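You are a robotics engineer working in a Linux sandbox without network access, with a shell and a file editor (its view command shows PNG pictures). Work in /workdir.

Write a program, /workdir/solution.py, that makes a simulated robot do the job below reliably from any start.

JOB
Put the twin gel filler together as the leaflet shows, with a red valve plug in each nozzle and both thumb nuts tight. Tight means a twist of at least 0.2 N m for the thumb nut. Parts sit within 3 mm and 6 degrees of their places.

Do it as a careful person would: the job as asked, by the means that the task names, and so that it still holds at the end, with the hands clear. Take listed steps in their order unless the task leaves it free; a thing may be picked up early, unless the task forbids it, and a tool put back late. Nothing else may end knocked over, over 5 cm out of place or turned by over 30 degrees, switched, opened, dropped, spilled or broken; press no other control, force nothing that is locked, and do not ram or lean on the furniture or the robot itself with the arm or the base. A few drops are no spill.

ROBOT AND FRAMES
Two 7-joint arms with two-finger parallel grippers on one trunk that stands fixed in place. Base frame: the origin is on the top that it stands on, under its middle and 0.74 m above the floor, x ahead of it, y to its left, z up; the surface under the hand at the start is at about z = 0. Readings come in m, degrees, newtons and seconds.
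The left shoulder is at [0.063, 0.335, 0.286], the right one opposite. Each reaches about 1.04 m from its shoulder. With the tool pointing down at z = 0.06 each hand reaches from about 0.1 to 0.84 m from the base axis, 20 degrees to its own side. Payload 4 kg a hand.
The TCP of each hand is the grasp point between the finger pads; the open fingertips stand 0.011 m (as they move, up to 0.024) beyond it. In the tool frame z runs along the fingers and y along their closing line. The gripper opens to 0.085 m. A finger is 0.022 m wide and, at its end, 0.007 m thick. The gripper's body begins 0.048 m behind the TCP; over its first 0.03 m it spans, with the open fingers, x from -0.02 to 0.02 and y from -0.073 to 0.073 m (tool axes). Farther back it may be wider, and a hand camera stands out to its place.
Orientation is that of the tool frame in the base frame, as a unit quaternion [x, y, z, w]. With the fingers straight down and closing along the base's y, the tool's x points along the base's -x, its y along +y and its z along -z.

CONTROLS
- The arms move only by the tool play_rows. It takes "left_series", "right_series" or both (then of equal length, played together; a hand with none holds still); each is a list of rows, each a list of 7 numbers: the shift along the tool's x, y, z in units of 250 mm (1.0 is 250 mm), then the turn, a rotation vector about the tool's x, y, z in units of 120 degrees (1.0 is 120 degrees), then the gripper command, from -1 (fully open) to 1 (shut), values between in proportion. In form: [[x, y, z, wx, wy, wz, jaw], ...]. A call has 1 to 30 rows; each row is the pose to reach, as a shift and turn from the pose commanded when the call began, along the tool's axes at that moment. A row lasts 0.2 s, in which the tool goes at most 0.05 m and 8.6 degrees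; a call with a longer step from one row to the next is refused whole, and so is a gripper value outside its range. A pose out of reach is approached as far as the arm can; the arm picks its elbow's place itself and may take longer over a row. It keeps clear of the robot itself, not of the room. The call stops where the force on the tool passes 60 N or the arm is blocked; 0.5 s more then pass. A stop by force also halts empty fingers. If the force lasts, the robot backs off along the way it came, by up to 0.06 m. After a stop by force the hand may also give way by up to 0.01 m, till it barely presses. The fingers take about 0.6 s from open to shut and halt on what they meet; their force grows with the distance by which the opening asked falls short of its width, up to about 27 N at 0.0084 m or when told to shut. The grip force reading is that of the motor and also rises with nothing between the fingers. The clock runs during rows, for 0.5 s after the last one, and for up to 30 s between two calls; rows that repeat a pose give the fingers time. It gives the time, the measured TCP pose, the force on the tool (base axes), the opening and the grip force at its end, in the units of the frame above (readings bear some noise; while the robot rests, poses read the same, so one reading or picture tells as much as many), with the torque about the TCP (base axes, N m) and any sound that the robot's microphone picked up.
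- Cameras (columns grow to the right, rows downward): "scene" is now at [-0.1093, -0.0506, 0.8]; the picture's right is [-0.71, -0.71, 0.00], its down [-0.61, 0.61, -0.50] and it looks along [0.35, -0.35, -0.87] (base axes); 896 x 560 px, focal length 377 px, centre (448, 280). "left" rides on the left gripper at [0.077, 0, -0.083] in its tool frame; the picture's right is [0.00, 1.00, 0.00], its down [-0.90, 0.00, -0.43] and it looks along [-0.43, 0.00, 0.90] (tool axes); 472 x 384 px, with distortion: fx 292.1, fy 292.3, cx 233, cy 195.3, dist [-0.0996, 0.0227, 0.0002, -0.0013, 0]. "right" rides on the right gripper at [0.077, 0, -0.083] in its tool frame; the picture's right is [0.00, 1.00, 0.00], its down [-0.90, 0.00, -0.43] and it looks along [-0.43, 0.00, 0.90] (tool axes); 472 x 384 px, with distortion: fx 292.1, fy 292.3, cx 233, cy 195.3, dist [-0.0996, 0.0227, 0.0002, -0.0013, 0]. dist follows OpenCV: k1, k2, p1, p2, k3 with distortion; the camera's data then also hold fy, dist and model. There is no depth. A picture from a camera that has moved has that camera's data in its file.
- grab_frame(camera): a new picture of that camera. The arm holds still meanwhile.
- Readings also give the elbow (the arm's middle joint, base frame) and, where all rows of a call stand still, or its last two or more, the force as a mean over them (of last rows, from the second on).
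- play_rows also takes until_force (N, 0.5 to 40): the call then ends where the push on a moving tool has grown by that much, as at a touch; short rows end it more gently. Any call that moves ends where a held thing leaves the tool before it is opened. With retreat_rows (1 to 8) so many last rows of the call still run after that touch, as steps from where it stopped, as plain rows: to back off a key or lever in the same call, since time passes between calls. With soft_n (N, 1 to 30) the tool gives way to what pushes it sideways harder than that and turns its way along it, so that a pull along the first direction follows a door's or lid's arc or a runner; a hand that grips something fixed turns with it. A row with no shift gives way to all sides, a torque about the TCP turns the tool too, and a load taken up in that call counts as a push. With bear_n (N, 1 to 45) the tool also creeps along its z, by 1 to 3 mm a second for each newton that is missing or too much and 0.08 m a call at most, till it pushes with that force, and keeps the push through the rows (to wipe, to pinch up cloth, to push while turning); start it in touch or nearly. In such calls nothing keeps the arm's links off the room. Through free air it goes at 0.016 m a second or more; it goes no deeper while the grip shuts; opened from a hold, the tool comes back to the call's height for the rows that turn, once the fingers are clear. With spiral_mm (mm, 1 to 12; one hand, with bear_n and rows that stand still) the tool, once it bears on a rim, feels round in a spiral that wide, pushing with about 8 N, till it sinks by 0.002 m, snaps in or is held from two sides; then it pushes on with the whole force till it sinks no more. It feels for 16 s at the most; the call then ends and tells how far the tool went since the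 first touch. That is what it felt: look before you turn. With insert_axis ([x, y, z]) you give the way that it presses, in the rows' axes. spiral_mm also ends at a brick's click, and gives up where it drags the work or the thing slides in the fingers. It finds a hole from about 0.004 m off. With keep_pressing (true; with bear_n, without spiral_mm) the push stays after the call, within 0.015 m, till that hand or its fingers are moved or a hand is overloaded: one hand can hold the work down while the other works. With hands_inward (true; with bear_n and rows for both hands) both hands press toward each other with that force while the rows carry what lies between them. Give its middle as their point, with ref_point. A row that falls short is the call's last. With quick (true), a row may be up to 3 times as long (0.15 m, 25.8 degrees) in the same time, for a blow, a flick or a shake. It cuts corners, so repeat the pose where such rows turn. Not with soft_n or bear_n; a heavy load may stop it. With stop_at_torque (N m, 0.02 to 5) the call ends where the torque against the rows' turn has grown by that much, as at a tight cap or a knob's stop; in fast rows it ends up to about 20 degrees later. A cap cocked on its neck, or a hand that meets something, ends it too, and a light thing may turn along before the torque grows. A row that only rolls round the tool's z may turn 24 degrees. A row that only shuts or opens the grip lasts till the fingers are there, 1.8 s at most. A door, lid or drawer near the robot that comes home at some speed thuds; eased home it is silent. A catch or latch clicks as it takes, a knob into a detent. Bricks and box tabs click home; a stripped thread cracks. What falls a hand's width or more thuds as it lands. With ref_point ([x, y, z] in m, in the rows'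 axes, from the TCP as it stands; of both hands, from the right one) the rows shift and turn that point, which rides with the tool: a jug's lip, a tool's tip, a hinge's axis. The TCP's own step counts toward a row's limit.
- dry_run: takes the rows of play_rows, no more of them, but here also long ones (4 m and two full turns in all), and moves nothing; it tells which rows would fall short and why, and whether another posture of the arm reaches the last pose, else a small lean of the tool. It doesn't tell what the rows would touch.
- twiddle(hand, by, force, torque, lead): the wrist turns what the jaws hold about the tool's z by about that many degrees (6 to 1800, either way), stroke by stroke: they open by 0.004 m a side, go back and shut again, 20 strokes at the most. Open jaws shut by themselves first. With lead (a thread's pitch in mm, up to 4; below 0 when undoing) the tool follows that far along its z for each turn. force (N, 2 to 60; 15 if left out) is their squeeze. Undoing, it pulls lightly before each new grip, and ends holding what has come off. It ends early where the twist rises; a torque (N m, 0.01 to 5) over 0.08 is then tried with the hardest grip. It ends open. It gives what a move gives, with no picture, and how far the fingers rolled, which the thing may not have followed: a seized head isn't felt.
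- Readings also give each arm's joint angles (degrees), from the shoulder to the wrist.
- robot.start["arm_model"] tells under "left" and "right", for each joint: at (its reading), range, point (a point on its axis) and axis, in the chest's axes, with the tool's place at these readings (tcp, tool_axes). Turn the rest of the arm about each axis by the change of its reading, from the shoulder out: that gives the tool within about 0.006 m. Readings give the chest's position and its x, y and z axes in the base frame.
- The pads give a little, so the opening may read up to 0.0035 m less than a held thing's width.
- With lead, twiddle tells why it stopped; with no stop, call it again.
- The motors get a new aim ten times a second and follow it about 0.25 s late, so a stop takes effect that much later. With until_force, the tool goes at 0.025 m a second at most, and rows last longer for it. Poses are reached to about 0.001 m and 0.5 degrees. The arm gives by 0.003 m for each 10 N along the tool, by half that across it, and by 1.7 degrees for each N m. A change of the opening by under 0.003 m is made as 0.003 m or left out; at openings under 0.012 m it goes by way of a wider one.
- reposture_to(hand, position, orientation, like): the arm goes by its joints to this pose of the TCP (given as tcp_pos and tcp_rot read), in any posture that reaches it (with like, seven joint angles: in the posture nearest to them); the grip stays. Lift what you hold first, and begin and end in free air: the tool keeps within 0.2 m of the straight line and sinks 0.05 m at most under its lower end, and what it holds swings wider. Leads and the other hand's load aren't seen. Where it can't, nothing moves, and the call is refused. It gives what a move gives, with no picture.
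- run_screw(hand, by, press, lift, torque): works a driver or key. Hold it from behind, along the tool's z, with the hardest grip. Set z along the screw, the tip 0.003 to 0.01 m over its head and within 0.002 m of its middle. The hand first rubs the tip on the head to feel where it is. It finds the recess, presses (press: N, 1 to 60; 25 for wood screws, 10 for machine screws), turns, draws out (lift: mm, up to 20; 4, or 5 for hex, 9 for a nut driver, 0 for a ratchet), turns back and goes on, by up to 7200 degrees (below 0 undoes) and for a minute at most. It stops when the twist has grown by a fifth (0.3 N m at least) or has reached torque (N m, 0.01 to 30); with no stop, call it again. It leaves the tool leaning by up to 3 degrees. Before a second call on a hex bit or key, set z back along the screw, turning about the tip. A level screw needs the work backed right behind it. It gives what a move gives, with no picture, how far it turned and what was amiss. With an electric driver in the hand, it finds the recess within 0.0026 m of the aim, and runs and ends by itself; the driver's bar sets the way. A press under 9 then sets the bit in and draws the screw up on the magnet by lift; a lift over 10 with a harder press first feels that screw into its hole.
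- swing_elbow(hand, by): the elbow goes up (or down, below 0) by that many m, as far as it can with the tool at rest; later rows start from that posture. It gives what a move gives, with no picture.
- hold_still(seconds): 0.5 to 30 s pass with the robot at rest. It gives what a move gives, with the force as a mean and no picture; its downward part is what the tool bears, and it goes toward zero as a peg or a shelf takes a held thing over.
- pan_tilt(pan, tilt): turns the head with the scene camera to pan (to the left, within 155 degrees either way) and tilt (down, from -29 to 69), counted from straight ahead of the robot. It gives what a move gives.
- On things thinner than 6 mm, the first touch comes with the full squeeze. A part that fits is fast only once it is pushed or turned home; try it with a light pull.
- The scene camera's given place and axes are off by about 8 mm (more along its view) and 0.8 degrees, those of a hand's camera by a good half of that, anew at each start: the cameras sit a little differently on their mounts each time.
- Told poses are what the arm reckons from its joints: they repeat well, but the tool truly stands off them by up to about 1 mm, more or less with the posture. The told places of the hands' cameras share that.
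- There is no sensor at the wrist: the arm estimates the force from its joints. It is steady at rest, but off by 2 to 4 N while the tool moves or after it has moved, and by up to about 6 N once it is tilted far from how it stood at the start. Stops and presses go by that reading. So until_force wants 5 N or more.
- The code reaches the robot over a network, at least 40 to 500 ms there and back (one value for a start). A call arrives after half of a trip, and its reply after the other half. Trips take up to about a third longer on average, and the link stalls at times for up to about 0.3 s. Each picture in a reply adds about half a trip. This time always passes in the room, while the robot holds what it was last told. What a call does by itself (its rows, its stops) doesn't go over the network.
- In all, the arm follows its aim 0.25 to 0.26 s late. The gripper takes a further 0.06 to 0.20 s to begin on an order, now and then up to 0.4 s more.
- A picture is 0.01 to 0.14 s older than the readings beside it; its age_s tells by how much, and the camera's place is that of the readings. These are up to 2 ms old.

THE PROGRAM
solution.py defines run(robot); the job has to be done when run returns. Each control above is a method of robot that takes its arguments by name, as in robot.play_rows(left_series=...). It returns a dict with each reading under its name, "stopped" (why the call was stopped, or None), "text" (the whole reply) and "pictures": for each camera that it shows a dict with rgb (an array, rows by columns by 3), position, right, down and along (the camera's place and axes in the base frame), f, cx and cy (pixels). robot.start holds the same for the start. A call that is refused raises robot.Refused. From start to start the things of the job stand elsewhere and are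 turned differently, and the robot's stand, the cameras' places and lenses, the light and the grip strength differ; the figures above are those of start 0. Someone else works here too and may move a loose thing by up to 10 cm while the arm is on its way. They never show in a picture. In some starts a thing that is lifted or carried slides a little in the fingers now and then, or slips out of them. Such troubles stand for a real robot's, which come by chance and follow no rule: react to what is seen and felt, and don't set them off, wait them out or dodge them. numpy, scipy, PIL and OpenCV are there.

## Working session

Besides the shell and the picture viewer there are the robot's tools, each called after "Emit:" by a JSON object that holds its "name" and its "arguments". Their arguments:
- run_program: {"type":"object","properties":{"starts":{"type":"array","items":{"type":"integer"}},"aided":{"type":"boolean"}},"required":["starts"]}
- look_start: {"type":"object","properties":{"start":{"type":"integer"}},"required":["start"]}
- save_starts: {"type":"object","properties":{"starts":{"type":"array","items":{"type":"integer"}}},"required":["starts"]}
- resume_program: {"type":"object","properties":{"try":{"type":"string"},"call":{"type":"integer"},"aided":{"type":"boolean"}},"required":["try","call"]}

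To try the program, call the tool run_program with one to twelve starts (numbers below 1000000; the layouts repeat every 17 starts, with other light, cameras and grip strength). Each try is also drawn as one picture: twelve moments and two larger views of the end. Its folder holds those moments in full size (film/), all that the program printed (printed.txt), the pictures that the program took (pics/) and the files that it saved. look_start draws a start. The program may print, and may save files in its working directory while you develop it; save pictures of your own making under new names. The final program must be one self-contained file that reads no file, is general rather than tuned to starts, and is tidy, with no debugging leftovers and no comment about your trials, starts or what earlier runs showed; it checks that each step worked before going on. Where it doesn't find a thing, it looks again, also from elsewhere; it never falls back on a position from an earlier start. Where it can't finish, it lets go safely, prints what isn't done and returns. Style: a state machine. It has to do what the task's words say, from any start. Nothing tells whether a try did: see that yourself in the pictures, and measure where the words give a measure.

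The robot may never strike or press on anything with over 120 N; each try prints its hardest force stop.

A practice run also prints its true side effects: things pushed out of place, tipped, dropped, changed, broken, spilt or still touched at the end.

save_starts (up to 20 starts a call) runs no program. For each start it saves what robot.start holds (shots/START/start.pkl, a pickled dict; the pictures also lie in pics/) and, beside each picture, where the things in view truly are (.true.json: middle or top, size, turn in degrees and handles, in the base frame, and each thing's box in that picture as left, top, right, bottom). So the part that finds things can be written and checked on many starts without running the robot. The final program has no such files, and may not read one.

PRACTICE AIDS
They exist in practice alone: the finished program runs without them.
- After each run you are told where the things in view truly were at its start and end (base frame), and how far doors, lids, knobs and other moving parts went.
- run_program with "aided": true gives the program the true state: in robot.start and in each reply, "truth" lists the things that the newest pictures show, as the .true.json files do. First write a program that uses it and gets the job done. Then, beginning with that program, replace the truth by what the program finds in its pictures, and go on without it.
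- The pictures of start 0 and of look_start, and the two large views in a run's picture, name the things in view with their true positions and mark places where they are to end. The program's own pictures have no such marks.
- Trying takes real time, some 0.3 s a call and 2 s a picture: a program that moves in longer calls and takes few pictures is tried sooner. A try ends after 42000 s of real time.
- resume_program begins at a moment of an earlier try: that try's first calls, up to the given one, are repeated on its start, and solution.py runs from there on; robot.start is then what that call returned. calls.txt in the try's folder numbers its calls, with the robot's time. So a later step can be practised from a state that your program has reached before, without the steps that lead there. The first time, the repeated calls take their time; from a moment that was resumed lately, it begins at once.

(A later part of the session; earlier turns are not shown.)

```bash
cd /workdir && cat src/00_head.py src/10_geometry.py src/20_shapes.py
```

```text
"""Puts the twin gel filler together as its leaflet shows.

The arm nearer to the work surveys the board with its hand camera and finds each part by fitting a
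model to the pictures. It takes the parts in the leaflet's order, stands up those that lie askew,
lines each one up by sight and feels it into its place. The state machine is the class Job.
Lengths are in mm, angles in degrees, forces in N; a pose is a 4 x 4 matrix in the base frame.
"""
import itertools
from dataclasses import dataclass
from functools import cache, cached_property, partial

import cv2
import numpy as np
from numpy.linalg import inv, norm
from scipy.spatial.transform import Rotation

# ---------------------------------------------------------------- geometry

UP = np.array([0.0, 0.0, 1.0])


def unit(v):
    v = np.asarray(v, float)
    return v / np.maximum(norm(v, axis=-1, keepdims=True), 1e-12)


def dot(a, b):
    return (a * b).sum(-1)


def wrap(angle):
    return (angle + 180) % 360 - 180


def angle_between(a, b):
    return np.degrees(np.arccos(np.clip(dot(unit(a), unit(b)), -1, 1)))


def pose(position=(0, 0, 0), axes=np.eye(3)):
    T = np.eye(4)
    T[:3, :3], T[:3, 3] = axes, position
    return T


def shift(x=0.0, y=0.0, z=0.0):
    return pose((x, y, z))


def turn(x=0.0, y=0.0, z=0.0):
    """The pose that turns by this rotation vector."""
    return pose(axes=cv2.Rodrigues(np.radians([float(x), float(y), float(z)]))[0])


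def rotation_vector(T):
    return Rotation.from_matrix(T[..., :3, :3]).as_rotvec(degrees=True)


def apply(T, points):
    return np.asarray(points, float) @ T[:3, :3].T + T[:3, 3]


def spread_over(poses, points):
    """The points as they lie at each of the poses."""
    return np.asarray(points, float) @ poses[:, :3, :3].transpose(0, 2, 1) + poses[:, None, :3, 3]


def heading(v):
    return np.degrees(np.arctan2(v[1], v[0]))


def tilt(T):
    return angle_between(T[:3, 2], UP)


def swing(a, b):
    """The rotation vector of the shortest turn from direction a to direction b."""
    return unit(np.cross(a, b)) * angle_between(a, b)


def downward(yaw, lean=0.0):
    """A tool pointing down; its camera looks toward yaw, the flatter the more it leans."""
    return turn(z=yaw) @ turn(y=180) @ turn(y=-lean)


def yaw_and_lean(T):
    """A tool's orientation as a yaw of the downward tool and a swing after it."""
    lean = swing(-UP, T[:3, 2])
    return heading((turn(*-lean) @ T)[:3, 1]) - 90, lean


def glide(start, goal, step=40.0, long_way=False):
    """Tool poses from start to goal, each within one row of the one before."""
    (yaw0, lean0), (yaw1, lean1) = yaw_and_lean(start), yaw_and_lean(goal)
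    sweep = wrap(yaw1 - yaw0)
    if long_way:
        sweep -= np.copysign(360, sweep)
    way = goal[:3, 3] - start[:3, 3]
    count = int(max(norm(way) / step, (abs(sweep) + norm(lean1 - lean0)) / 8)) + 1
    return [shift(*(start[:3, 3] + way * t)) @ turn(*(lean0 + (lean1 - lean0) * t))
            @ downward(yaw0 + sweep * t) for t in np.arange(1, count + 1) / count]


# ---------------------------------------------------------------- shapes

class Shape:
    """The edges that a thing shows and the solids that it fills, in its own frame."""

    def __init__(self, contrast=5.0):
        self.contrast = contrast          # the slope in a picture from which its edges begin to count
        self.points, self.tangents = np.zeros((0, 3)), np.zeros((0, 3))
        self.flanks = []
        self.solids = np.zeros((0, 8))    # middle, half size, round?, opaque?
        self.painted = []                 # corner points of the solids in the thing's colour

    def _edge(self, points, tangents):
        self.points = np.vstack([self.points, points])
        self.tangents = np.vstack([self.tangents, np.broadcast_to(tangents, points.shape)])
        return self

    def _solid(self, middle, half, is_round, opaque):
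        self.solids = np.vstack([self.solids, [*middle, *half, is_round, opaque]])
        low = (self.solids[:, :3] - self.solids[:, 3:6]).min(0)
        high = (self.solids[:, :3] + self.solids[:, 3:6]).max(0)
        self.middle, self.radius = (low + high) / 2, norm(high - low) / 2

    def line(self, a, b):
        a, b = np.array(a, float), np.array(b, float)
        count = int(np.clip(norm(b - a) / 3, 3, 40))
        return self._edge(a + np.outer((np.arange(count) + 0.5) / count, b - a), unit(b - a))

    def ring(self, r, z, x=0, y=0):
        a = np.linspace(0, 2 * np.pi, int(np.clip(3 * r, 20, 44)), endpoint=False)
        return self._edge(np.column_stack([x + r * np.cos(a), y + r * np.sin(a), z + 0 * a]),
                          np.column_stack([-np.sin(a), np.cos(a), 0 * a]))

    def frame(self, hx, hy, z, x=0, y=0, corner=0):
        for side in (-1, 1):
            self.line((x - hx + corner, y + side * hy, z), (x + hx - corner, y + side * hy, z))
            self.line((x + side * hx, y - hy + corner, z), (x + side * hx, y + hy - corner, z))
        return self

    def rod(self, r, z0, z1, x=0, y=0, foot=None, opaque=True, painted=True):
        """A round solid along z; with foot, a cone that is that wide at z0."""
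        r0 = r if foot is None else foot
        self.flanks.append((x, y, r0, z0, r, z1))
        mean = (r + r0) / 2
        self._solid((x, y, (z0 + z1) / 2), (mean, mean, (z1 - z0) / 2), True, opaque)
        if painted:
            a = np.linspace(0, 2 * np.pi, 16, endpoint=False)
            self.painted.append(np.vstack([np.column_stack([x + k * np.cos(a), y + k * np.sin(a), z + 0 * a])
                                           for k, z in ((r0, z0), (r, z1))]))
        return self

    def block(self, hx, hy, z0, z1, x=0, y=0, opaque=True, painted=True):
        self._solid((x, y, (z0 + z1) / 2), (hx, hy, (z1 - z0) / 2), False, opaque)
        if painted:
            self.painted.append(np.array(list(itertools.product((x - hx, x + hx), (y - hy, y + hy), (z0, z1)))))
        return self

    @cached_property
    def core(self):
        """Points a little inside the coloured solids."""
        return np.vstack([corners.mean(0) + k * (corners - corners.mean(0)) for corners in self.painted for k in (0.92, 0.6)])

    @cached_property
    def stem(self):
        """Points along the axis of a round part where it is not coloured."""
        axis = np.outer(np.arange(2, self.height, 4), UP)
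        return axis[(axis[:, 2] < self.core[:, 2].min() - 4) | (axis[:, 2] > self.core[:, 2].max() + 4)]

    @cached_property
    def hull(self):
        """Points on the rims of the solids."""
        rims = Shape()
        for x, y, r0, z0, r1, z1 in self.flanks:
            rims.ring(r0, z0, x, y).ring(r1, z1, x, y)
        for x, y, z, hx, hy, hz, *_ in self.solids[self.solids[:, 6] == 0]:
            rims.frame(hx, hy, z - hz, x, y).frame(hx, hy, z + hz, x, y)
        return rims.points[::len(rims.points) // 200 + 1]

    @cached_property
    def height(self):
        return self.hull[:, 2].max()

    def outline(self, eye):
        """Points on the edges and on the flanks' outlines as seen from the eye, with their tangents."""
        points, tangents = [self.points], [self.tangents]
        for x, y, r0, z0, r1, z1 in self.flanks:
            away = np.hypot(eye[0] - x, eye[1] - y)
            r = r0 + (r1 - r0) * (eye[2] - z0) / (z1 - z0)
            if abs(r) >= away:
                continue
            count = int(np.clip((z1 - z0) * away / norm(eye - (x, y, z1)) / 2, 1, 16))
            for a in np.arctan2(eye[1] - y, eye[0] - x) + np.array([-1, 1]) * np.arccos(r / away):
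                low = np.array([x + r0 * np.cos(a), y + r0 * np.sin(a), z0])
                high = np.array([x + r1 * np.cos(a), y + r1 * np.sin(a), z1])
                points.append(low + np.outer((np.arange(count) + 0.5) / count, high - low))
                tangents.append(np.tile(unit(high - low), (count, 1)))
        return np.vstack(points), np.vstack(tangents)

    def hides(self, points, eye, grow):
        """Which points lie behind one of the opaque solids, these grown by so much."""
        solids = self.solids[self.solids[:, 7] > 0]
        half = solids[:, 3:6] + grow
        start = points[:, None] - solids[:, :3]
        ray = (eye - points)[:, None] + 1e-7
        t0, t1 = (-half - start) / ray, (half - start) / ray
        enter, leave = np.minimum(t0, t1).max(2), np.maximum(t0, t1).min(2)
        a, b = dot(ray[..., :2], ray[..., :2]), dot(start[..., :2], ray[..., :2])
        root = np.sqrt(np.maximum(b * b - a * (dot(start[..., :2], start[..., :2]) - half[:, 0] ** 2), 0))
        is_round = solids[:, 6] > 0
        enter = np.where(is_round, np.maximum(enter, (-b - root) / a), enter)
        leave = np.where(is_round, np.minimum(leave, (-b + root) / a), leave)
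        return (np.maximum(enter, 0) < np.minimum(leave, 1)).any(1)

    def distance(self, points):
        """How far the points are from the nearest solid; below zero inside it."""
        offset = points[:, None] - self.solids[:, :3]
        gap = np.abs(offset) - self.solids[:, 3:6]
        is_round = self.solids[:, 6] > 0
        gap[:, is_round, 0] = norm(offset[:, is_round, :2], axis=2) - self.solids[is_round, 3]
        gap[:, is_round, 1] = -np.inf
        return (norm(np.maximum(gap, 0), axis=2) + np.minimum(gap.max(2), 0)).min(1)

    @cached_property
    def balls(self):
        """Balls (middle, radius) that roughly fill the solids."""
        out = []
        for *middle, hx, hy, hz, is_round, _ in self.solids:
            r = min(hx, hy, hz, 10)
            steps = [np.linspace(r - h, h - r, int(np.ceil((h - r) / 7)) + 1) for h in (hx, hy, hz)]
            for x, y, z in itertools.product(*steps):
                squeeze = min(1, (hx - r) / max(np.hypot(x, y), 1e-9)) if is_round else 1
                out.append([middle[0] + x * squeeze, middle[1] + y * squeeze, middle[2] + z, r])
        return np.array(out)


POST_X, BORE_X = 80, 32           # posts and barrels from the filler's middle
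POST_TOP = 168
BOARD_HALF, BOARD_TOP = (360, 160), 8
BOARD_PLACES = {"base": (0, 45, 8), "nozzle plate": (-245, 35, 18), "clamp plate": (-245, -48, 18)}
SOCKETS = {"nozzle": ((310, 38), (310, 113)), "plug": ((205, -36), (150, -36))}
SOCKET_DEPTH = {"nozzle": 26, "plug": 12}
LEAFLET_HALF = (210, 148.5)
LEAFLET_FACE = shift(z=5.4) @ turn(x=60) @ shift(y=LEAFLET_HALF[1])    # from the middle of its foot


def base_shape():
    shape = Shape().block(100, 55, 0, 12).frame(99.2, 54.2, 12)
    for side in (-1, 1):
        x = side * POST_X
        shape.rod(8, 12, 72, x, painted=False).ring(8, 72, x)
        shape.rod(4, 72, POST_TOP, x, painted=False).ring(3.2, POST_TOP, x)
        for hx, hy, cx, cy in ((30, 2, 0, side * 32), (2, 16, side * 65, 0)):
            shape.block(hx, hy, 12, 16, cx, cy, painted=False).frame(hx, hy, 16, cx, cy).frame(hx, hy, 12, cx, cy)
    return shape


def plate_shape(post_hole, bore_hole):
    shape = Shape().block(95, 25, 0, 8).frame(95, 25, 8).frame(95, 25, 0)
    for side in (-1, 1):
        shape.ring(post_hole, 8, side * POST_X).ring(bore_hole, 8, side * BORE_X)
    return shape


def pan_shape():
    shape = Shape().block(62, 29, 0, 2).frame(61.7, 28.7, 15.5, corner=6).frame(59.3, 26.4, 15.5, corner=6)
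    for side in (-1, 1):
        shape.block(62, 1.25, 0, 15.5, y=side * 27.75, painted=False)
        shape.block(1.25, 29, 0, 15.5, x=side * 60.75, painted=False)
    shape.painted = Shape().block(61, 28.5, 0, 15.5).painted
    return shape


def bar_shape():
    shape = Shape().block(55, 11, 0, 14).frame(55, 11, 14).frame(55, 11, 0)
    return shape.ring(3.4, 14, -BORE_X).ring(3.4, 14, BORE_X)


def with_fittings(shape):
    """The shape with the sockets and rests that stand on the board."""
    for kind, r, bore, top in (("nozzle", 13, 8.8, 36), ("plug", 7, 4.5, 22)):
        for x, y in SOCKETS[kind]:
            shape.rod(r, BOARD_TOP, top, x, y, painted=False).ring(r, top, x, y).ring(bore, top, x, y)
    for kind, side in itertools.product(("nozzle plate", "clamp plate"), (-1, 1)):
        x, y, top = BOARD_PLACES[kind]
        shape.block(4, 22, BOARD_TOP, top, x + side * 55, y, painted=False)
    return shape


SHAPES = {
    "board": with_fittings(Shape().block(*BOARD_HALF, 0, BOARD_TOP).frame(*BOARD_HALF, BOARD_TOP).frame(*BOARD_HALF, 0)),
    "fittings": with_fittings(Shape()),
    "leaflet": Shape().block(*LEAFLET_HALF, -3, 0).frame(*LEAFLET_HALF, 0)
                      .block(208, 110, -120, -1, y=-30, painted=False),
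    "base": base_shape(),
    "pan": pan_shape(),
    "nozzle plate": plate_shape(5.5, 9.3),
    "nozzle": Shape().rod(8, 0, 16, foot=3, painted=False).rod(8, 16, 26, painted=False)
                     .rod(21, 26, 34).ring(21, 26).ring(21, 34)
                     .rod(16.5, 34, 40.5).ring(16.3, 40.7).ring(4.6, 40.6),
    "plug": Shape().rod(3.75, 0, 12).ring(3.7, 0.3).rod(8, 12, 19.3).ring(8, 12).ring(7.7, 19.6),
    "barrel": Shape(2.5).rod(20, 0, 56, opaque=False).ring(20, 0).ring(20, 56).ring(17.8, 56),
    "piston": Shape().rod(16.5, 0, 16).ring(16.4, 0.4).ring(16.4, 15.7)
                     .rod(4, 16, 83, painted=False).rod(2.6, 83, 95, painted=False).ring(2.6, 95),
    "clamp plate": plate_shape(6, 6),
    "nut": Shape().rod(12.7, 0, 12).ring(12.7, 0).ring(12.4, 12).ring(4.25, 12),
    "bar": bar_shape(),
}


@dataclass(eq=False)
class Body:
    """A thing and its pose in the base frame."""
    kind: str
    T: np.ndarray
    shape: Shape = None
    resting: bool = False                 # on a level top, so that its height and tilt are known
    score: float = 0.0                    # how well it agreed with the views in which it was found
    margin: float = 0.0                   # how far to keep off it, for what is unsure in its pose

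    def __post_init__(self):
        self.shape = self.shape or SHAPES[self.kind]

    @property
    def middle(self):
        return apply(self.T, self.shape.middle)

    def hides(self, points, eye, grow=-0.4):
        back = inv(self.T)
        return self.shape.hides(apply(back, points), apply(back, eye), grow)


def clearance(poses, balls, bodies):
    """For each pose of the balls, their least distance from the bodies."""
    poses = np.asarray(poses).reshape(-1, 4, 4)
    middles = spread_over(poses, balls[:, :3])
    radii = np.broadcast_to(balls[:, 3], middles.shape[:2])
    gaps = np.full(radii.shape, 60.0)
    for body in bodies:
        near = norm(middles - body.middle, axis=2) < body.shape.radius + radii + 30
        if near.any():
            found = body.shape.distance(apply(inv(body.T), middles[near])) - radii[near] - body.margin
            gaps[near] = np.minimum(gaps[near], found)
    return gaps.min(1)


def fingertip(opening):
    """How far the fingertips stand beyond the TCP."""
    return np.sqrt(57.1 ** 2 - (opening / 2 - 5) ** 2) - 32.9


def gripper_balls(opening):
    """Balls that fill the gripper, its camera and the wrist, in the tool frame."""
    tip, half = fingertip(opening), opening / 2
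    knuckle = np.array([55 + 0.13 * opening, -63 - 0.29 * opening])
    finger = [(x, half + 3.75, tip - z, 3.75) for x in (-7.25, 0, 7.25) for z in (3.75, 12, 22, 32)]
    finger += [(x, half + y, tip, 0) for x in (-11, 11) for y in (0.5, 7)]
    finger += [(x, half + 6.5, tip - z, 6) for x in (-5, 5) for z in (13, 24, 35)]
    finger += [(x, half + y, tip - 51, 9) for x in (-7, 7) for y in (10, 22)]
    for t in (0.3, 0.65, 1):
        link = (1 - t) * np.array([half + 9, tip - 48]) + t * np.array([16, -85])
        finger += [(x, *link, 6) for x in (-13.5, 13.5)]
        finger.append((0, *((1 - t) * np.array([half + 24, tip - 48]) + t * knuckle), 10))
    body = [(0, y, -90, 16) for y in (-28, 0, 28)]
    body += [(28 * np.cos(a), 28 * np.sin(a), -111, 10) for a in np.arange(8) * np.pi / 4]
    body += [(0, 0, z, 39 if z > -200 else 47) for z in (-140, -175, -215, -260, -310)]
    body += [(-46, y, z, 8) for y in (-10, 0, 10) for z in (-91, -103, -114)]
    body += [(x, 0, z, 11) for x, z in ((68, -101), (83, -93), (87, -106), (52, -118))]
    body += [(57, y, -158, 20) for y in (-30, 0, 30)]
    return np.array(finger + [(x, -y, z, r) for x, y, z, r in finger] + body)


def finger_shape(opening):
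    """The fingers as blocks in the tool frame, for what they hide from the hand's camera."""
    tip, half, shape = fingertip(opening), opening / 2, Shape()
    for side in (-1, 1):
        shape.block(11, 3.75, tip - 38, tip, y=side * (half + 3.75))
        shape.block(11, 6.5, tip - 42, tip - 7, y=side * (half + 6.5))
        shape.block(18, 17, tip - 62, tip - 38, y=side * (half + 14))
        shape.block(20, 36, -90, tip - 55, y=side * 36)
    return shape
```

```bash
cd /workdir && cat src/30_vision.py src/40_finding.py
```

```text
# ---------------------------------------------------------------- pictures

class Camera:
    """What is learnt about a camera: how it truly sits on its mount, and how it shows the board's grey."""

    def __init__(self):
        self.mount = np.eye(4)
        self.grey = None


class View:
    """A picture with the camera that took it, and the fingers that stood in its way."""

    def __init__(self, picture, camera):
        self.camera = camera
        self.image = cv2.GaussianBlur(picture["rgb"].astype(np.float32), (0, 0), 0.7)
        self.size = np.array(self.image.shape[1::-1])
        self.focus = np.array([picture["f"], picture.get("fy", picture["f"])])
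        self.centre = np.array([picture["cx"], picture["cy"]])
        self.lens = np.array(picture.get("dist", np.zeros(5)), float)
        axes = np.column_stack([picture["right"], picture["down"], picture["along"]])
        self.told = pose(1000 * np.asarray(picture["position"]), Rotation.from_matrix(axes).as_matrix())
        self.fingers = None
        self.maps = {}                    # pictures made from this one

    @property
    def T(self):
        return self.told @ self.camera.mount

    @property
    def eye(self):
        return self.T[:3, 3]

    @property
    def hues(self):
        """Logarithms of red to green, green to blue and brightness, all zero on the camera's grey."""
        if "hues" not in self.maps:
            grey = self.camera.grey
            if grey is None:
                dull = np.ptp(self.image, axis=2) < 0.25 * self.image.max(2)
                grey = np.median(self.image[dull], axis=0)
            r, g, b = np.log((cv2.GaussianBlur(self.image, (0, 0), 0.8) + 6) / (grey + 6)).transpose(2, 0, 1)
            self.maps["hues"] = np.dstack([r - g, g - b, (r + g + b) / 3]).astype(np.float32)
        return self.maps["hues"]

    def project(self, points):
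        T = self.T
        local = (points - T[:3, 3]) @ T[:3, :3]
        xy = local[..., :2] / np.maximum(local[..., 2:], 1)
        xy /= np.maximum(norm(xy, axis=-1, keepdims=True) / 1.7, 1)
        x, y, r2 = xy[..., 0], xy[..., 1], dot(xy, xy)
        k1, k2, p1, p2, k3 = self.lens
        k = 1 + r2 * (k1 + r2 * (k2 + r2 * k3))
        bent = [x * k + 2 * p1 * x * y + p2 * (r2 + 2 * x * x), y * k + p1 * (r2 + 2 * y * y) + 2 * p2 * x * y]
        return np.stack(bent, -1) * self.focus + self.centre

    def on_plane(self, pixels, height):
        """Where the pixels' rays meet the level plane at that height."""
        K = np.array([[self.focus[0], 0, self.centre[0]], [0, self.focus[1], self.centre[1]], [0, 0, 1]])
        xy = cv2.undistortPoints(np.asarray(pixels, float).reshape(-1, 1, 2), K, self.lens)[:, 0]
        rays = np.column_stack([xy, np.ones(len(xy))]) @ self.T[:3, :3].T
        return self.eye + rays * ((height - self.eye[2]) / np.minimum(rays[:, 2], -1e-3))[:, None]

    def inside(self, pixels, border=4):
        return ((pixels > border) & (pixels < self.size - 1 - border)).all(-1)

    def sees(self, points, bodies=()):
        """Which points are in the picture and hidden neither by the fingers nor by the bodies."""
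        eye = self.eye
        seen = self.inside(self.project(points))
        if not seen.any():
            return seen
        middle = points[seen].mean(0)
        reach = norm(points[seen] - middle, axis=1).max()
        sight = eye - middle
        for body in [*bodies, *([self.fingers] if self.fingers else [])]:
            offset = body.middle - middle
            if norm(offset - sight * np.clip(offset @ sight / (sight @ sight), 0, 1)) < reach + body.shape.radius:
                seen[seen] = ~body.hides(points[seen], eye, 1.5 if body is self.fingers else -0.4)
        return seen


def sample(image, pixels):
    """The picture's values at any array of pixels."""
    flat = np.zeros((pixels[..., 0].size // 1000 + 1, 1000, 2), np.float32)
    flat.reshape(-1)[:pixels.size] = pixels.ravel()
    values = cv2.remap(image, flat, None, cv2.INTER_LINEAR, borderMode=cv2.BORDER_REPLICATE)
    return values.reshape(-1, *image.shape[2:])[:pixels[..., 0].size].reshape(pixels.shape[:-1] + image.shape[2:])


def visible_edges(view, body, others):
    """The body's edge points in sight, their pixels and the edges' normals in the picture."""
    points, tangents = body.shape.outline(apply(inv(body.T), view.eye))
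    points, tangents = apply(body.T, points), tangents @ body.T[:3, :3].T
    seen = view.sees(points, {body, *others})
    points, tangents = points[seen], tangents[seen]
    pixels = view.project(points)
    along = unit(view.project(points + 0.1 * tangents) - pixels)
    return points, pixels, np.column_stack([-along[:, 1], along[:, 0]])


def nearest_edges(image, pixels, normals, spread, contrast):
    """Along each normal, the offset of the likeliest edge within about spread pixels, and its weight."""
    step = max(0.5, spread / 4)
    offsets = np.arange(-12, 13) * step
    across = pixels[:, None] + offsets[:, None] * normals[:, None]
    aside = normals[:, None, ::-1] * (-1, 1)
    profile = sum(sample(image, across + k * aside) for k in (-1, 0, 1)).reshape(len(pixels), len(offsets), -1) / 3
    slope = norm(profile[:, 2:] - profile[:, :-2], axis=2) / (2 * min(step, 1.5))
    before, here, after = slope[:, :-2], slope[:, 1:-1], slope[:, 2:]
    offsets = offsets[2:-2]
    peaks = here * ((here >= before) & (here > after))
    best = np.arange(len(pixels)), (np.sqrt(peaks) * np.exp(-0.5 * (offsets / spread) ** 2)).argmax(1)
    bend = np.minimum(before[best] - 2 * here[best] + after[best], -1e-6)
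    offset = offsets[best[1]] + step * np.clip(0.5 * (before[best] - after[best]) / bend, -1, 1)
    return offset, peaks[best] ** 2 / (peaks[best] ** 2 + contrast ** 2)


def edge_equations(view, body, others, spread, image):
    """Per edge point: the point, its pixel's motion across the edge per mm, its offset and its weight."""
    points, pixels, normals = visible_edges(view, body, others)
    if not len(points):
        return None
    motion = np.column_stack([dot(view.project(points + 0.1 * e) - pixels, normals) * 10 for e in np.eye(3)])
    return (points, motion, *nearest_edges(image(view), pixels, normals, spread, body.shape.contrast))


def twist_columns(points, motion, frame):
    """The pixels' motion for a shift (mm) and a turn (degrees) of the points in that frame."""
    axes = frame[:3, :3]
    return np.hstack([motion @ axes, np.radians(np.cross(points - frame[:3, 3], motion) @ axes)])


def refine(slack, views, others=(), spreads=(3, 2, 1.5, 1.2), axes=np.eye(3), camera=None,
           image=lambda view: view.image):
    """Move bodies till their edges lie on those in the views.

    slack maps each body, or tuple of bodies that move as one, to how far it may be off, as three shifts
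    and three turns along the given axes.
    With a camera, its place on its mount is fitted too.
    """
    groups = [key if isinstance(key, tuple) else (key,) for key in slack]
    members = [(k, body) for k, group in enumerate(groups) for body in group]
    others = [*others, *itertools.chain(*groups)]
    prior = np.concatenate([*slack.values()] + ([(8, 8, 8, 1, 1, 1)] if camera else []))
    stiffness = 1 / np.maximum(prior, 1e-4) ** 2
    moved = np.zeros(len(prior))
    for spread in spreads:
        frames = [pose(group[0].middle, axes) for group in groups]
        rows = []
        for view, (k, body) in itertools.product(views, members):
            found = edge_equations(view, body, others, spread, image)
            if found:
                points, motion, offset, weight = found
                columns = np.zeros((len(points), len(prior)))
                columns[:, 6 * k:6 * k + 6] = twist_columns(points, motion, frames[k])
                if camera:
                    columns[:, -6:] = -twist_columns(points, motion, view.T)
                rows.append((columns, offset, weight))
        if not rows:
            return
        columns, offset, weight = (np.concatenate(part) for part in zip(*rows))
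        step = np.zeros(len(prior))
        for scale in np.array([1.5, 1, 0.7, 0.5, 0.4, 0.4]) * spread:
            weighted = columns.T * (weight / (1 + ((offset - columns @ step) / scale) ** 2) / spread ** 2)
            step = np.linalg.solve(weighted @ columns + np.diag(stiffness), weighted @ offset - stiffness * moved)
        moved += step
        for k, body in members:
            twist = step[6 * k:6 * k + 6]
            body.T = frames[k] @ shift(*twist[:3]) @ turn(*twist[3:]) @ inv(frames[k]) @ body.T
        if camera:
            camera.mount = camera.mount @ shift(*step[-6:-3]) @ turn(*step[-3:])


def edge_match(body, views, others=()):
    """The share of the body's visible edges that the views show, 0 to 1."""
    hits = []
    for view in views:
        _, pixels, normals = visible_edges(view, body, others)
        if len(pixels):
            offset, weight = nearest_edges(view.image, pixels, normals, 1.2, body.shape.contrast)
            hits.append(weight * np.exp(-0.5 * (offset / 0.8) ** 2))
    return np.concatenate(hits).mean() if hits else 0.0


# ---------------------------------------------------------------- finding things

SILVER = [((0.022, 0.14), (-0.1, 0.1), (-0.3, 1)), ((-0.15, 0.15), (-0.15, 0.15), (0.35, 2))]
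COLOURS = {       # ranges of a view's three hues
    "wood": [((0.12, 0.45), (0.22, 0.8), (-0.9, 0.5))],
    "board": [((-0.25, 0.12), (-0.15, 0.16), (-0.6, 0.6))],
    "leaflet": [((0.02, 0.16), (-0.05, 0.16), (-0.35, 1))],
    "base": SILVER,
    "pan": [((0.4, 0.85), (-0.1, 0.17), (-0.8, 0.8)), ((0.12, 0.6), (-0.15, 0.09), (0.1, 1))],
    "nozzle plate": SILVER,
    "nozzle": SILVER,
    "plug": [((0.7, 1.6), (-0.1, 0.38), (-1.6, 0.6))],
    "barrel": [((-0.22, -0.035), (-0.16, 0.06), (-0.8, 0.1)), ((-0.05, 0.17), (0.05, 0.23), (-0.7, -0.08)),
               ((-0.1, -0.005), (0, 0.1), (-0.7, -0.15))],
    "piston": [((-0.1, 0.25), (-0.15, 0.17), (-3, -0.6))],
    "clamp plate": [((-3, -0.45), (-0.5, 0.3), (-2, 1))],
    "nut": [((-0.1, 0.55), (0.52, 2), (-2, 1)), ((-0.15, 0.12), (0.14, 0.6), (0.15, 1))],
    "bar": [((0.29, 0.55), (0.12, 0.36), (-1.4, -0.1))],
}
RESTS = {         # the tilts at which a part can lie on a level top
    "nozzle": (0, 180, 55, 90, 123), "plug": (0, 180, 90, 70), "barrel": (0, 90),
    "piston": (0, 100), "nut": (0, 90), "bar": (0, 90),
}
ROUND = {"nozzle", "plug", "barrel", "piston", "nut"}


def band(values, low, high, soft):
    return np.clip(np.minimum(values - low, high - values) / (2 * soft) + 0.5, 0, 1)


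def colour(view, name):
    """For each pixel, how well it has the colour of that thing, 0 to 1."""
    if name not in view.maps:
        view.maps[name] = np.maximum.reduce([
            np.minimum.reduce([band(view.hues[..., k], *limits[k], soft) for k, soft in enumerate((0.02, 0.02, 0.05))])
            for limits in COLOURS[name]]).astype(np.float32)
    return view.maps[name]


def silhouette(view, bodies):
    """A mask of the pixels that the bodies' coloured solids cover."""
    mask = np.zeros(view.image.shape[:2], np.uint8)
    for body in bodies:
        for corners in body.shape.painted:
            corners = apply(body.T, corners)
            if ((corners - view.eye) @ view.T[:3, 2]).max() > 20:
                cv2.fillConvexPoly(mask, cv2.convexHull(np.round(view.project(corners)).astype(np.int32)), 1)
    return mask


def gather(views, points, picture):
    """The sum of a picture's values at the points over the views, and in how many each lies in the open."""
    total = count = np.zeros(points.shape[:-1])
    for view in views:
        pixels = view.project(points)
        if "open" not in view.maps:
            fingers = cv2.dilate(silhouette(view, [view.fingers] if view.fingers else []), np.ones((7, 7)))
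            view.maps["open"] = 1 - fingers.astype(np.float32)
        seen = view.inside(pixels) * sample(view.maps["open"], pixels)
        total, count = total + seen * sample(picture(view), pixels), count + seen
    return total, count


def share(views, points, picture, doubt=0.3):
    """The mean of a picture's values over each row of points; the fewer are seen, the lower."""
    total, count = gather(views, points, picture)
    return total.sum(-1) / (count.sum(-1) + doubt * points.shape[-2])


def board_pattern(yaw, cell):
    """Weights for wood, grey and teal in a picture of the board from above."""
    steps = np.arange(-440, 441, cell)
    x, y, _ = apply(turn(z=-yaw), np.dstack([*np.meshgrid(steps, steps), np.zeros((len(steps),) * 2)])).transpose(2, 0, 1)
    outside = np.maximum(np.abs(x) - BOARD_HALF[0], np.abs(y) - BOARD_HALF[1])
    rim, around = band(outside, -40, 0, cell / 2), band(outside, 0, 30, cell / 2)
    cx, cy, _ = BOARD_PLACES["clamp plate"]
    plate = band(x, cx - 105, cx + 105, cell / 2) * band(y, cy - 35, cy + 35, cell / 2)
    return [(w / total.sum() / 3).astype(np.float32)
            for w, total in ((around - rim * around.sum() / rim.sum(), around), (rim, rim), (plate, plate))]


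def find_board(views, cell=8.0):
    """The board's rough pose in views that cover it, or None."""
    steps = np.arange(-1300, 1301, cell)
    ground = np.dstack([*np.meshgrid(steps, steps), np.full((len(steps),) * 2, BOARD_TOP)])
    layers = [share(views, ground[:, :, None], partial(colour, name=name), 1e-3).astype(np.float32)
              for name in ("wood", "board", "clamp plate")]

    def best_at(yaw):
        score = sum(cv2.filter2D(layer, -1, weights) for layer, weights in zip(layers, board_pattern(yaw, cell)))
        row, column = np.unravel_index(score.argmax(), score.shape)
        return score.max(), steps[column], steps[row], yaw

    yaw = max(map(best_at, range(0, 360, 6)))[3]
    score, x, y, yaw = max(map(best_at, range(yaw - 4, yaw + 5)))
    return shift(x, y) @ turn(z=yaw) if score > 0.4 else None


def calibrate(views, board):
    """Fit the board, what stands in its marked places, and the camera's mount and colours to the views."""
    camera = views[0].camera
    closer = find_board(views)
    board.T = board.T if closer is None else closer
    level = (20, 20, 0, 0, 0, 2)
    group = Body("board", board.T, Shape().block(*BOARD_HALF, 0, BOARD_TOP).frame(*BOARD_HALF, BOARD_TOP))
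    refine({group: level}, views, spreads=(16, 12, 8, 6, 4, 3), camera=camera, image=lambda view: 300 * view.hues[..., :2])
    board.T = group.T
    ground = apply(board.T, [(x, y, BOARD_TOP) for x in range(-340, 341, 20) for y in range(-140, 141, 20)])
    camera.grey = np.median(np.vstack([sample(view.image, view.project(ground[view.sees(ground)])[None])[0]
                                       for view in views if view.sees(ground).any()]), axis=0)
    for view in views:
        view.maps.clear()
    placed = [Body(kind, board.T @ shift(*place)) for kind, place in BOARD_PLACES.items()]
    refine({body: level for body in (board, *placed)}, views, spreads=(5, 4, 3, 2, 2, 1.5, 1.2, 1.2), camera=camera)
    return placed


def find_leaflet(views, board):
    """The leaflet that stands behind the board, or None."""
    half = LEAFLET_HALF[0]
    rim = [(x, 6 - LEAFLET_HALF[1], 0) for x in np.linspace(5 - half, half - 5, 15)]
    rim += [(side * (half - 5), y, 0) for side in (-1, 1) for y in range(-130, 0, 25)]
    beside = [(x, -12, 0) for x in np.linspace(-half, half, 15)]
    beside += apply(LEAFLET_FACE, [(side * (half + 14), y, 0) for side in (-1, 1) for y in range(-140, -40, 20)]).tolist()
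    feet = board.T @ np.array([shift(x, y) @ turn(z=yaw) for x in range(-200, 201, 12)
                               for y in range(170, 400, 9) for yaw in range(-30, 31, 3)])
    score = sum(share(views, spread_over(feet, points), partial(colour, name=name))
                for points, name in ((apply(LEAFLET_FACE, rim), "leaflet"), (beside, "wood")))
    leaflet = Body("leaflet", feet[score.argmax()] @ LEAFLET_FACE, margin=3)
    refine({leaflet: (15, 15, 0, 0, 0, 3)}, views, spreads=(8, 6, 4, 3, 2, 1.5))
    return leaflet if edge_match(leaflet, views) > 0.5 else None


def find_filler(views, filler, others):
    """Move the base and what it carries to where the views show them; true if they do."""
    base = filler[0]
    rim, beside = (Shape().frame(100 + out, 55 + out, z).points[::4] for out, z in ((-6, 12), (12, 0)))
    steps = range(-120, 121, 8)
    poses = base.T @ np.array([shift(x, y) @ turn(z=yaw) for x in steps for y in steps for yaw in range(-30, 31, 6)])
    score = sum(sign * share(views, spread_over(poses, points), partial(colour, name=name))
                for sign, points, name in ((1, rim, "base"), (-1, beside, "base"), (0.5, beside, "board")))
    move = poses[score.argmax()] @ inv(base.T)
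    copies = tuple(Body(body.kind, move @ body.T) for body in filler)
    refine({copies: (10, 10, 0, 0, 0, 5)}, views, others, spreads=(8, 6, 4, 3, 2, 1.5, 1.2))
    if edge_match(copies[0], views, [*copies, *others]) < 0.45:
        return False
    for body, copy in zip(filler, copies):
        body.T = copy.T
    return True


def busy(view):
    """For each pixel, whether there are edges about it, 0 to 1."""
    if "busy" not in view.maps:
        slope = norm(np.dstack([cv2.Sobel(view.image, -1, *way) for way in ((1, 0), (0, 1))]), axis=2) / 8
        view.maps["busy"] = cv2.GaussianBlur(slope ** 2 / (slope ** 2 + 25), (0, 0), 2.5)
    return view.maps["busy"]


def sightings(kind, views, known):
    """Points in space at which the views agree on a patch of the part's colour."""
    shape = SHAPES[kind]
    size = np.sort(np.ptp(shape.core, axis=0))
    heights = np.arange(3.0, 200, 3)
    alike = [body for body in known if body.kind == "leaflet" or COLOURS.get(body.kind) is COLOURS[kind]]
    patches = {view: cv2.morphologyEx(cv2.GaussianBlur(colour(view, kind), (0, 0), 1.5), cv2.MORPH_CLOSE, np.ones((5, 5)))
               * (1 - cv2.dilate(silhouette(view, [*alike, view.fingers]), np.ones((5, 5)))) for view in views}
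    ball = np.vstack([np.eye(3), -np.eye(3)]) * size[0] / 3
    found = []
    for view, patch in patches.items():
        mask = cv2.morphologyEx((patch > 0.5).astype(np.uint8), cv2.MORPH_OPEN, np.ones((5, 5)))
        _, _, stats, middles = cv2.connectedComponentsWithStats(mask)
        for area, middle in zip(stats[1:, 4], middles[1:]):
            ray = view.on_plane(np.tile(middle, (len(heights), 1)), heights)
            expected = size[1] * size[2] * (view.focus[0] / norm(ray - view.eye, axis=1)) ** 2
            score = share(views, ray[:, None] + ball, patches.get) - np.abs(heights - shape.core[:, 2].mean() - 4) / 900
            score[(area < 0.2 * expected) | (area > 3 * expected) | (ray[:, 2] > view.eye[2] - 60)] = 0
            found.append((score.max(), ray[score.argmax()]))
    points = []
    for score, point in sorted(found, key=lambda item: -item[0]):
        if score > 0.35 and all(norm(point - other) > 0.5 * size[1] for other in points):
            points.append(point)
    return points


def looks_right(body, views, known):
    """How well the body's edges and colour agree with the views, 0 to 1."""
    core = apply(body.T, body.shape.core)
    inside, around = [], []
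    for view in views:
        seen = view.sees(core, set(known) - {body})
        inside += list(sample(colour(view, body.kind), view.project(core[seen])))
        if seen.mean() > 0.5:
            mask = silhouette(view, [body])
            rim = cv2.dilate(mask, np.ones((15, 15))) > cv2.dilate(mask, np.ones((7, 7)))
            around.append(colour(view, body.kind)[rim].mean())
    coloured = np.sum(inside) / (len(inside) + 0.2 * len(core)) - max(min(around, default=0.5) - 0.2, 0)
    return edge_match(body, views, known) * (0.3 + 0.7 * coloured)


def tops_under(point, known):
    """The level tops about the point and not above it, as (base frame to its body's, solid, height)."""
    tops = []
    for body in known:
        back = inv(body.T)
        for solid in body.shape.solids if tilt(body.T) < 3 else ():
            height = body.T[2, 3] + solid[2] + solid[5]
            if height < point[2] + 6 and (np.abs(apply(back, point) - solid[:3]) - solid[3:6])[:2].max() < 110:
                tops.append((back, solid, height))
    return tops


def settled(poses, shape, tops):
    """The poses, each raised or lowered till the shape lies on the tops."""
    points = spread_over(poses, shape.hull)
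    level = np.zeros(points.shape[:2])
    for back, solid, height in tops:
        offset = np.abs(apply(back, points) - solid[:3])[..., :2] / solid[3:5]
        level[(norm(offset, axis=2) if solid[6] else offset.max(2)) < 1 - (level >= height)] = height
    poses = poses.copy()
    poses[:, 2, 3] += (level - points[..., 2]).max(1)
    return poses


def fit_part(kind, point, views, known):
    """The part seen about the point, in the pose that agrees best with the views."""
    shape, tops = SHAPES[kind], tops_under(point, known)
    middle = shape.core.mean(0)
    views = [view for view in views if view.inside(view.project(point), -20)]
    patches = {view: cv2.GaussianBlur(colour(view, kind), (0, 0), 2) for view in views}
    chance = np.random.default_rng(0)

    def rated(poses):
        poses = settled(np.array(poses), shape, tops)
        score = share(views, spread_over(poses, shape.core), patches.get)
        if kind in ROUND and len(shape.stem):
            score += 0.5 * (share(views, spread_over(poses, shape.stem), busy) - 0.5)
        return score, poses

    def guesses(lying, wobble, count=1):
        scores, ring = rated([shift(*point) @ turn(z=yaw) @ turn(x=lying) @ shift(*-middle) for yaw in range(0, 360, 8)])
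        peaks = scores * (scores >= np.roll(scores, 1)) * (scores >= np.roll(scores, -1))
        for T in ring[np.argsort(-peaks)[:count]]:
            for scale in (1, 0.6, 0.35, 0.2):
                steps = chance.normal(size=(80, 6)) * (8, 8, 0, wobble, wobble, 8) * scale * (np.arange(80) > 0)[:, None]
                about = shift(*apply(T, middle))
                score, poses = rated([about @ shift(*step[:3]) @ turn(*step[3:]) @ inv(about) @ T for step in steps])
                T = poses[score.argmax()]
            yield Body(kind, T, resting=not wobble, score=score.max())

    def fitted(body):
        for spreads in ((4, 3, 2), (2, 1.5, 1.2)):
            body.T = settled(body.T[None], shape, tops)[0]
            refine({body: (6, 6, 0.5, 0, 0, 8) if body.resting else (6, 6, 1, 12, 12, 12)}, views, known, spreads)
        afloat = abs(settled(body.T[None], shape, tops)[0, 2, 3] - body.T[2, 3])
        seen = sum(view.sees(apply(body.T, shape.core), known).mean() for view in views)
        body.score = looks_right(body, views, known) * min(seen / 1.5, 1) - 0.02 * max(afloat - 1.5, 0)
        return body

    def best(bodies):
        return max(bodies, key=lambda body: body.score + 0.06 * body.resting)

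    upright = fitted(*guesses(0, 0))
    part = best([upright, fitted(Body(kind, upright.T)), fitted(*guesses(15, 8))])
    if part.score < 0.68 and kind in RESTS:
        lying = [body for angle in RESTS[kind][1:] for body in guesses(angle, 0, 3 if kind == "piston" else 1)]
        lying += guesses(70, 10, kind in ROUND)
        for body in sorted(lying, key=lambda body: -body.score)[:4]:
            part = best([part, fitted(body), fitted(Body(kind, body.T))])
    if part.resting:
        part.T = settled(part.T[None], shape, tops)[0]
    part.margin = 2.5
    return part


def find_parts(kind, count, views, known):
    """Up to that many parts of a kind, other than the known things."""
    parts = []
    for point in sightings(kind, views, known)[:count + 5]:
        if all(norm(point - part.middle) > 20 for part in parts if part.score > 0.5):
            parts.append(fit_part(kind, point, views, known))
    found = []
    for part in sorted(parts, key=lambda part: -part.score):
        apart = all(norm(part.middle - other.middle) > 14 for other in found)
        if part.score > 0.26 and apart and clearance(part.T, part.shape.balls, [*known, *found])[0] > -8:
            found.append(part)
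    return found[:count]


def fit_held(part, view, others):
    """A part in the fingers as the view shows it: it may have slid or swung between the pads."""
    tool = view.fingers.T
    pads = tool @ shift(z=15)

    def fitted(x, z, swung):
        body = Body(part.kind, pads @ shift(x, 0, z) @ turn(y=swung) @ inv(pads) @ part.T)
        refine({body: (2, 0.7, 1, 1, 3, 0.7)}, [view], others, axes=tool[:3, :3])
        body.score = edge_match(body, [view], others)
        return body.score - 0.012 * np.hypot(x, z) - 0.005 * abs(swung), body

    starts = itertools.product((0, -4, 4), (0, -4, 4, 8), (0, -8, 8, -16, 16, -25, 25))
    return max(itertools.starmap(fitted, starts), key=lambda fit: fit[0])[1]
```

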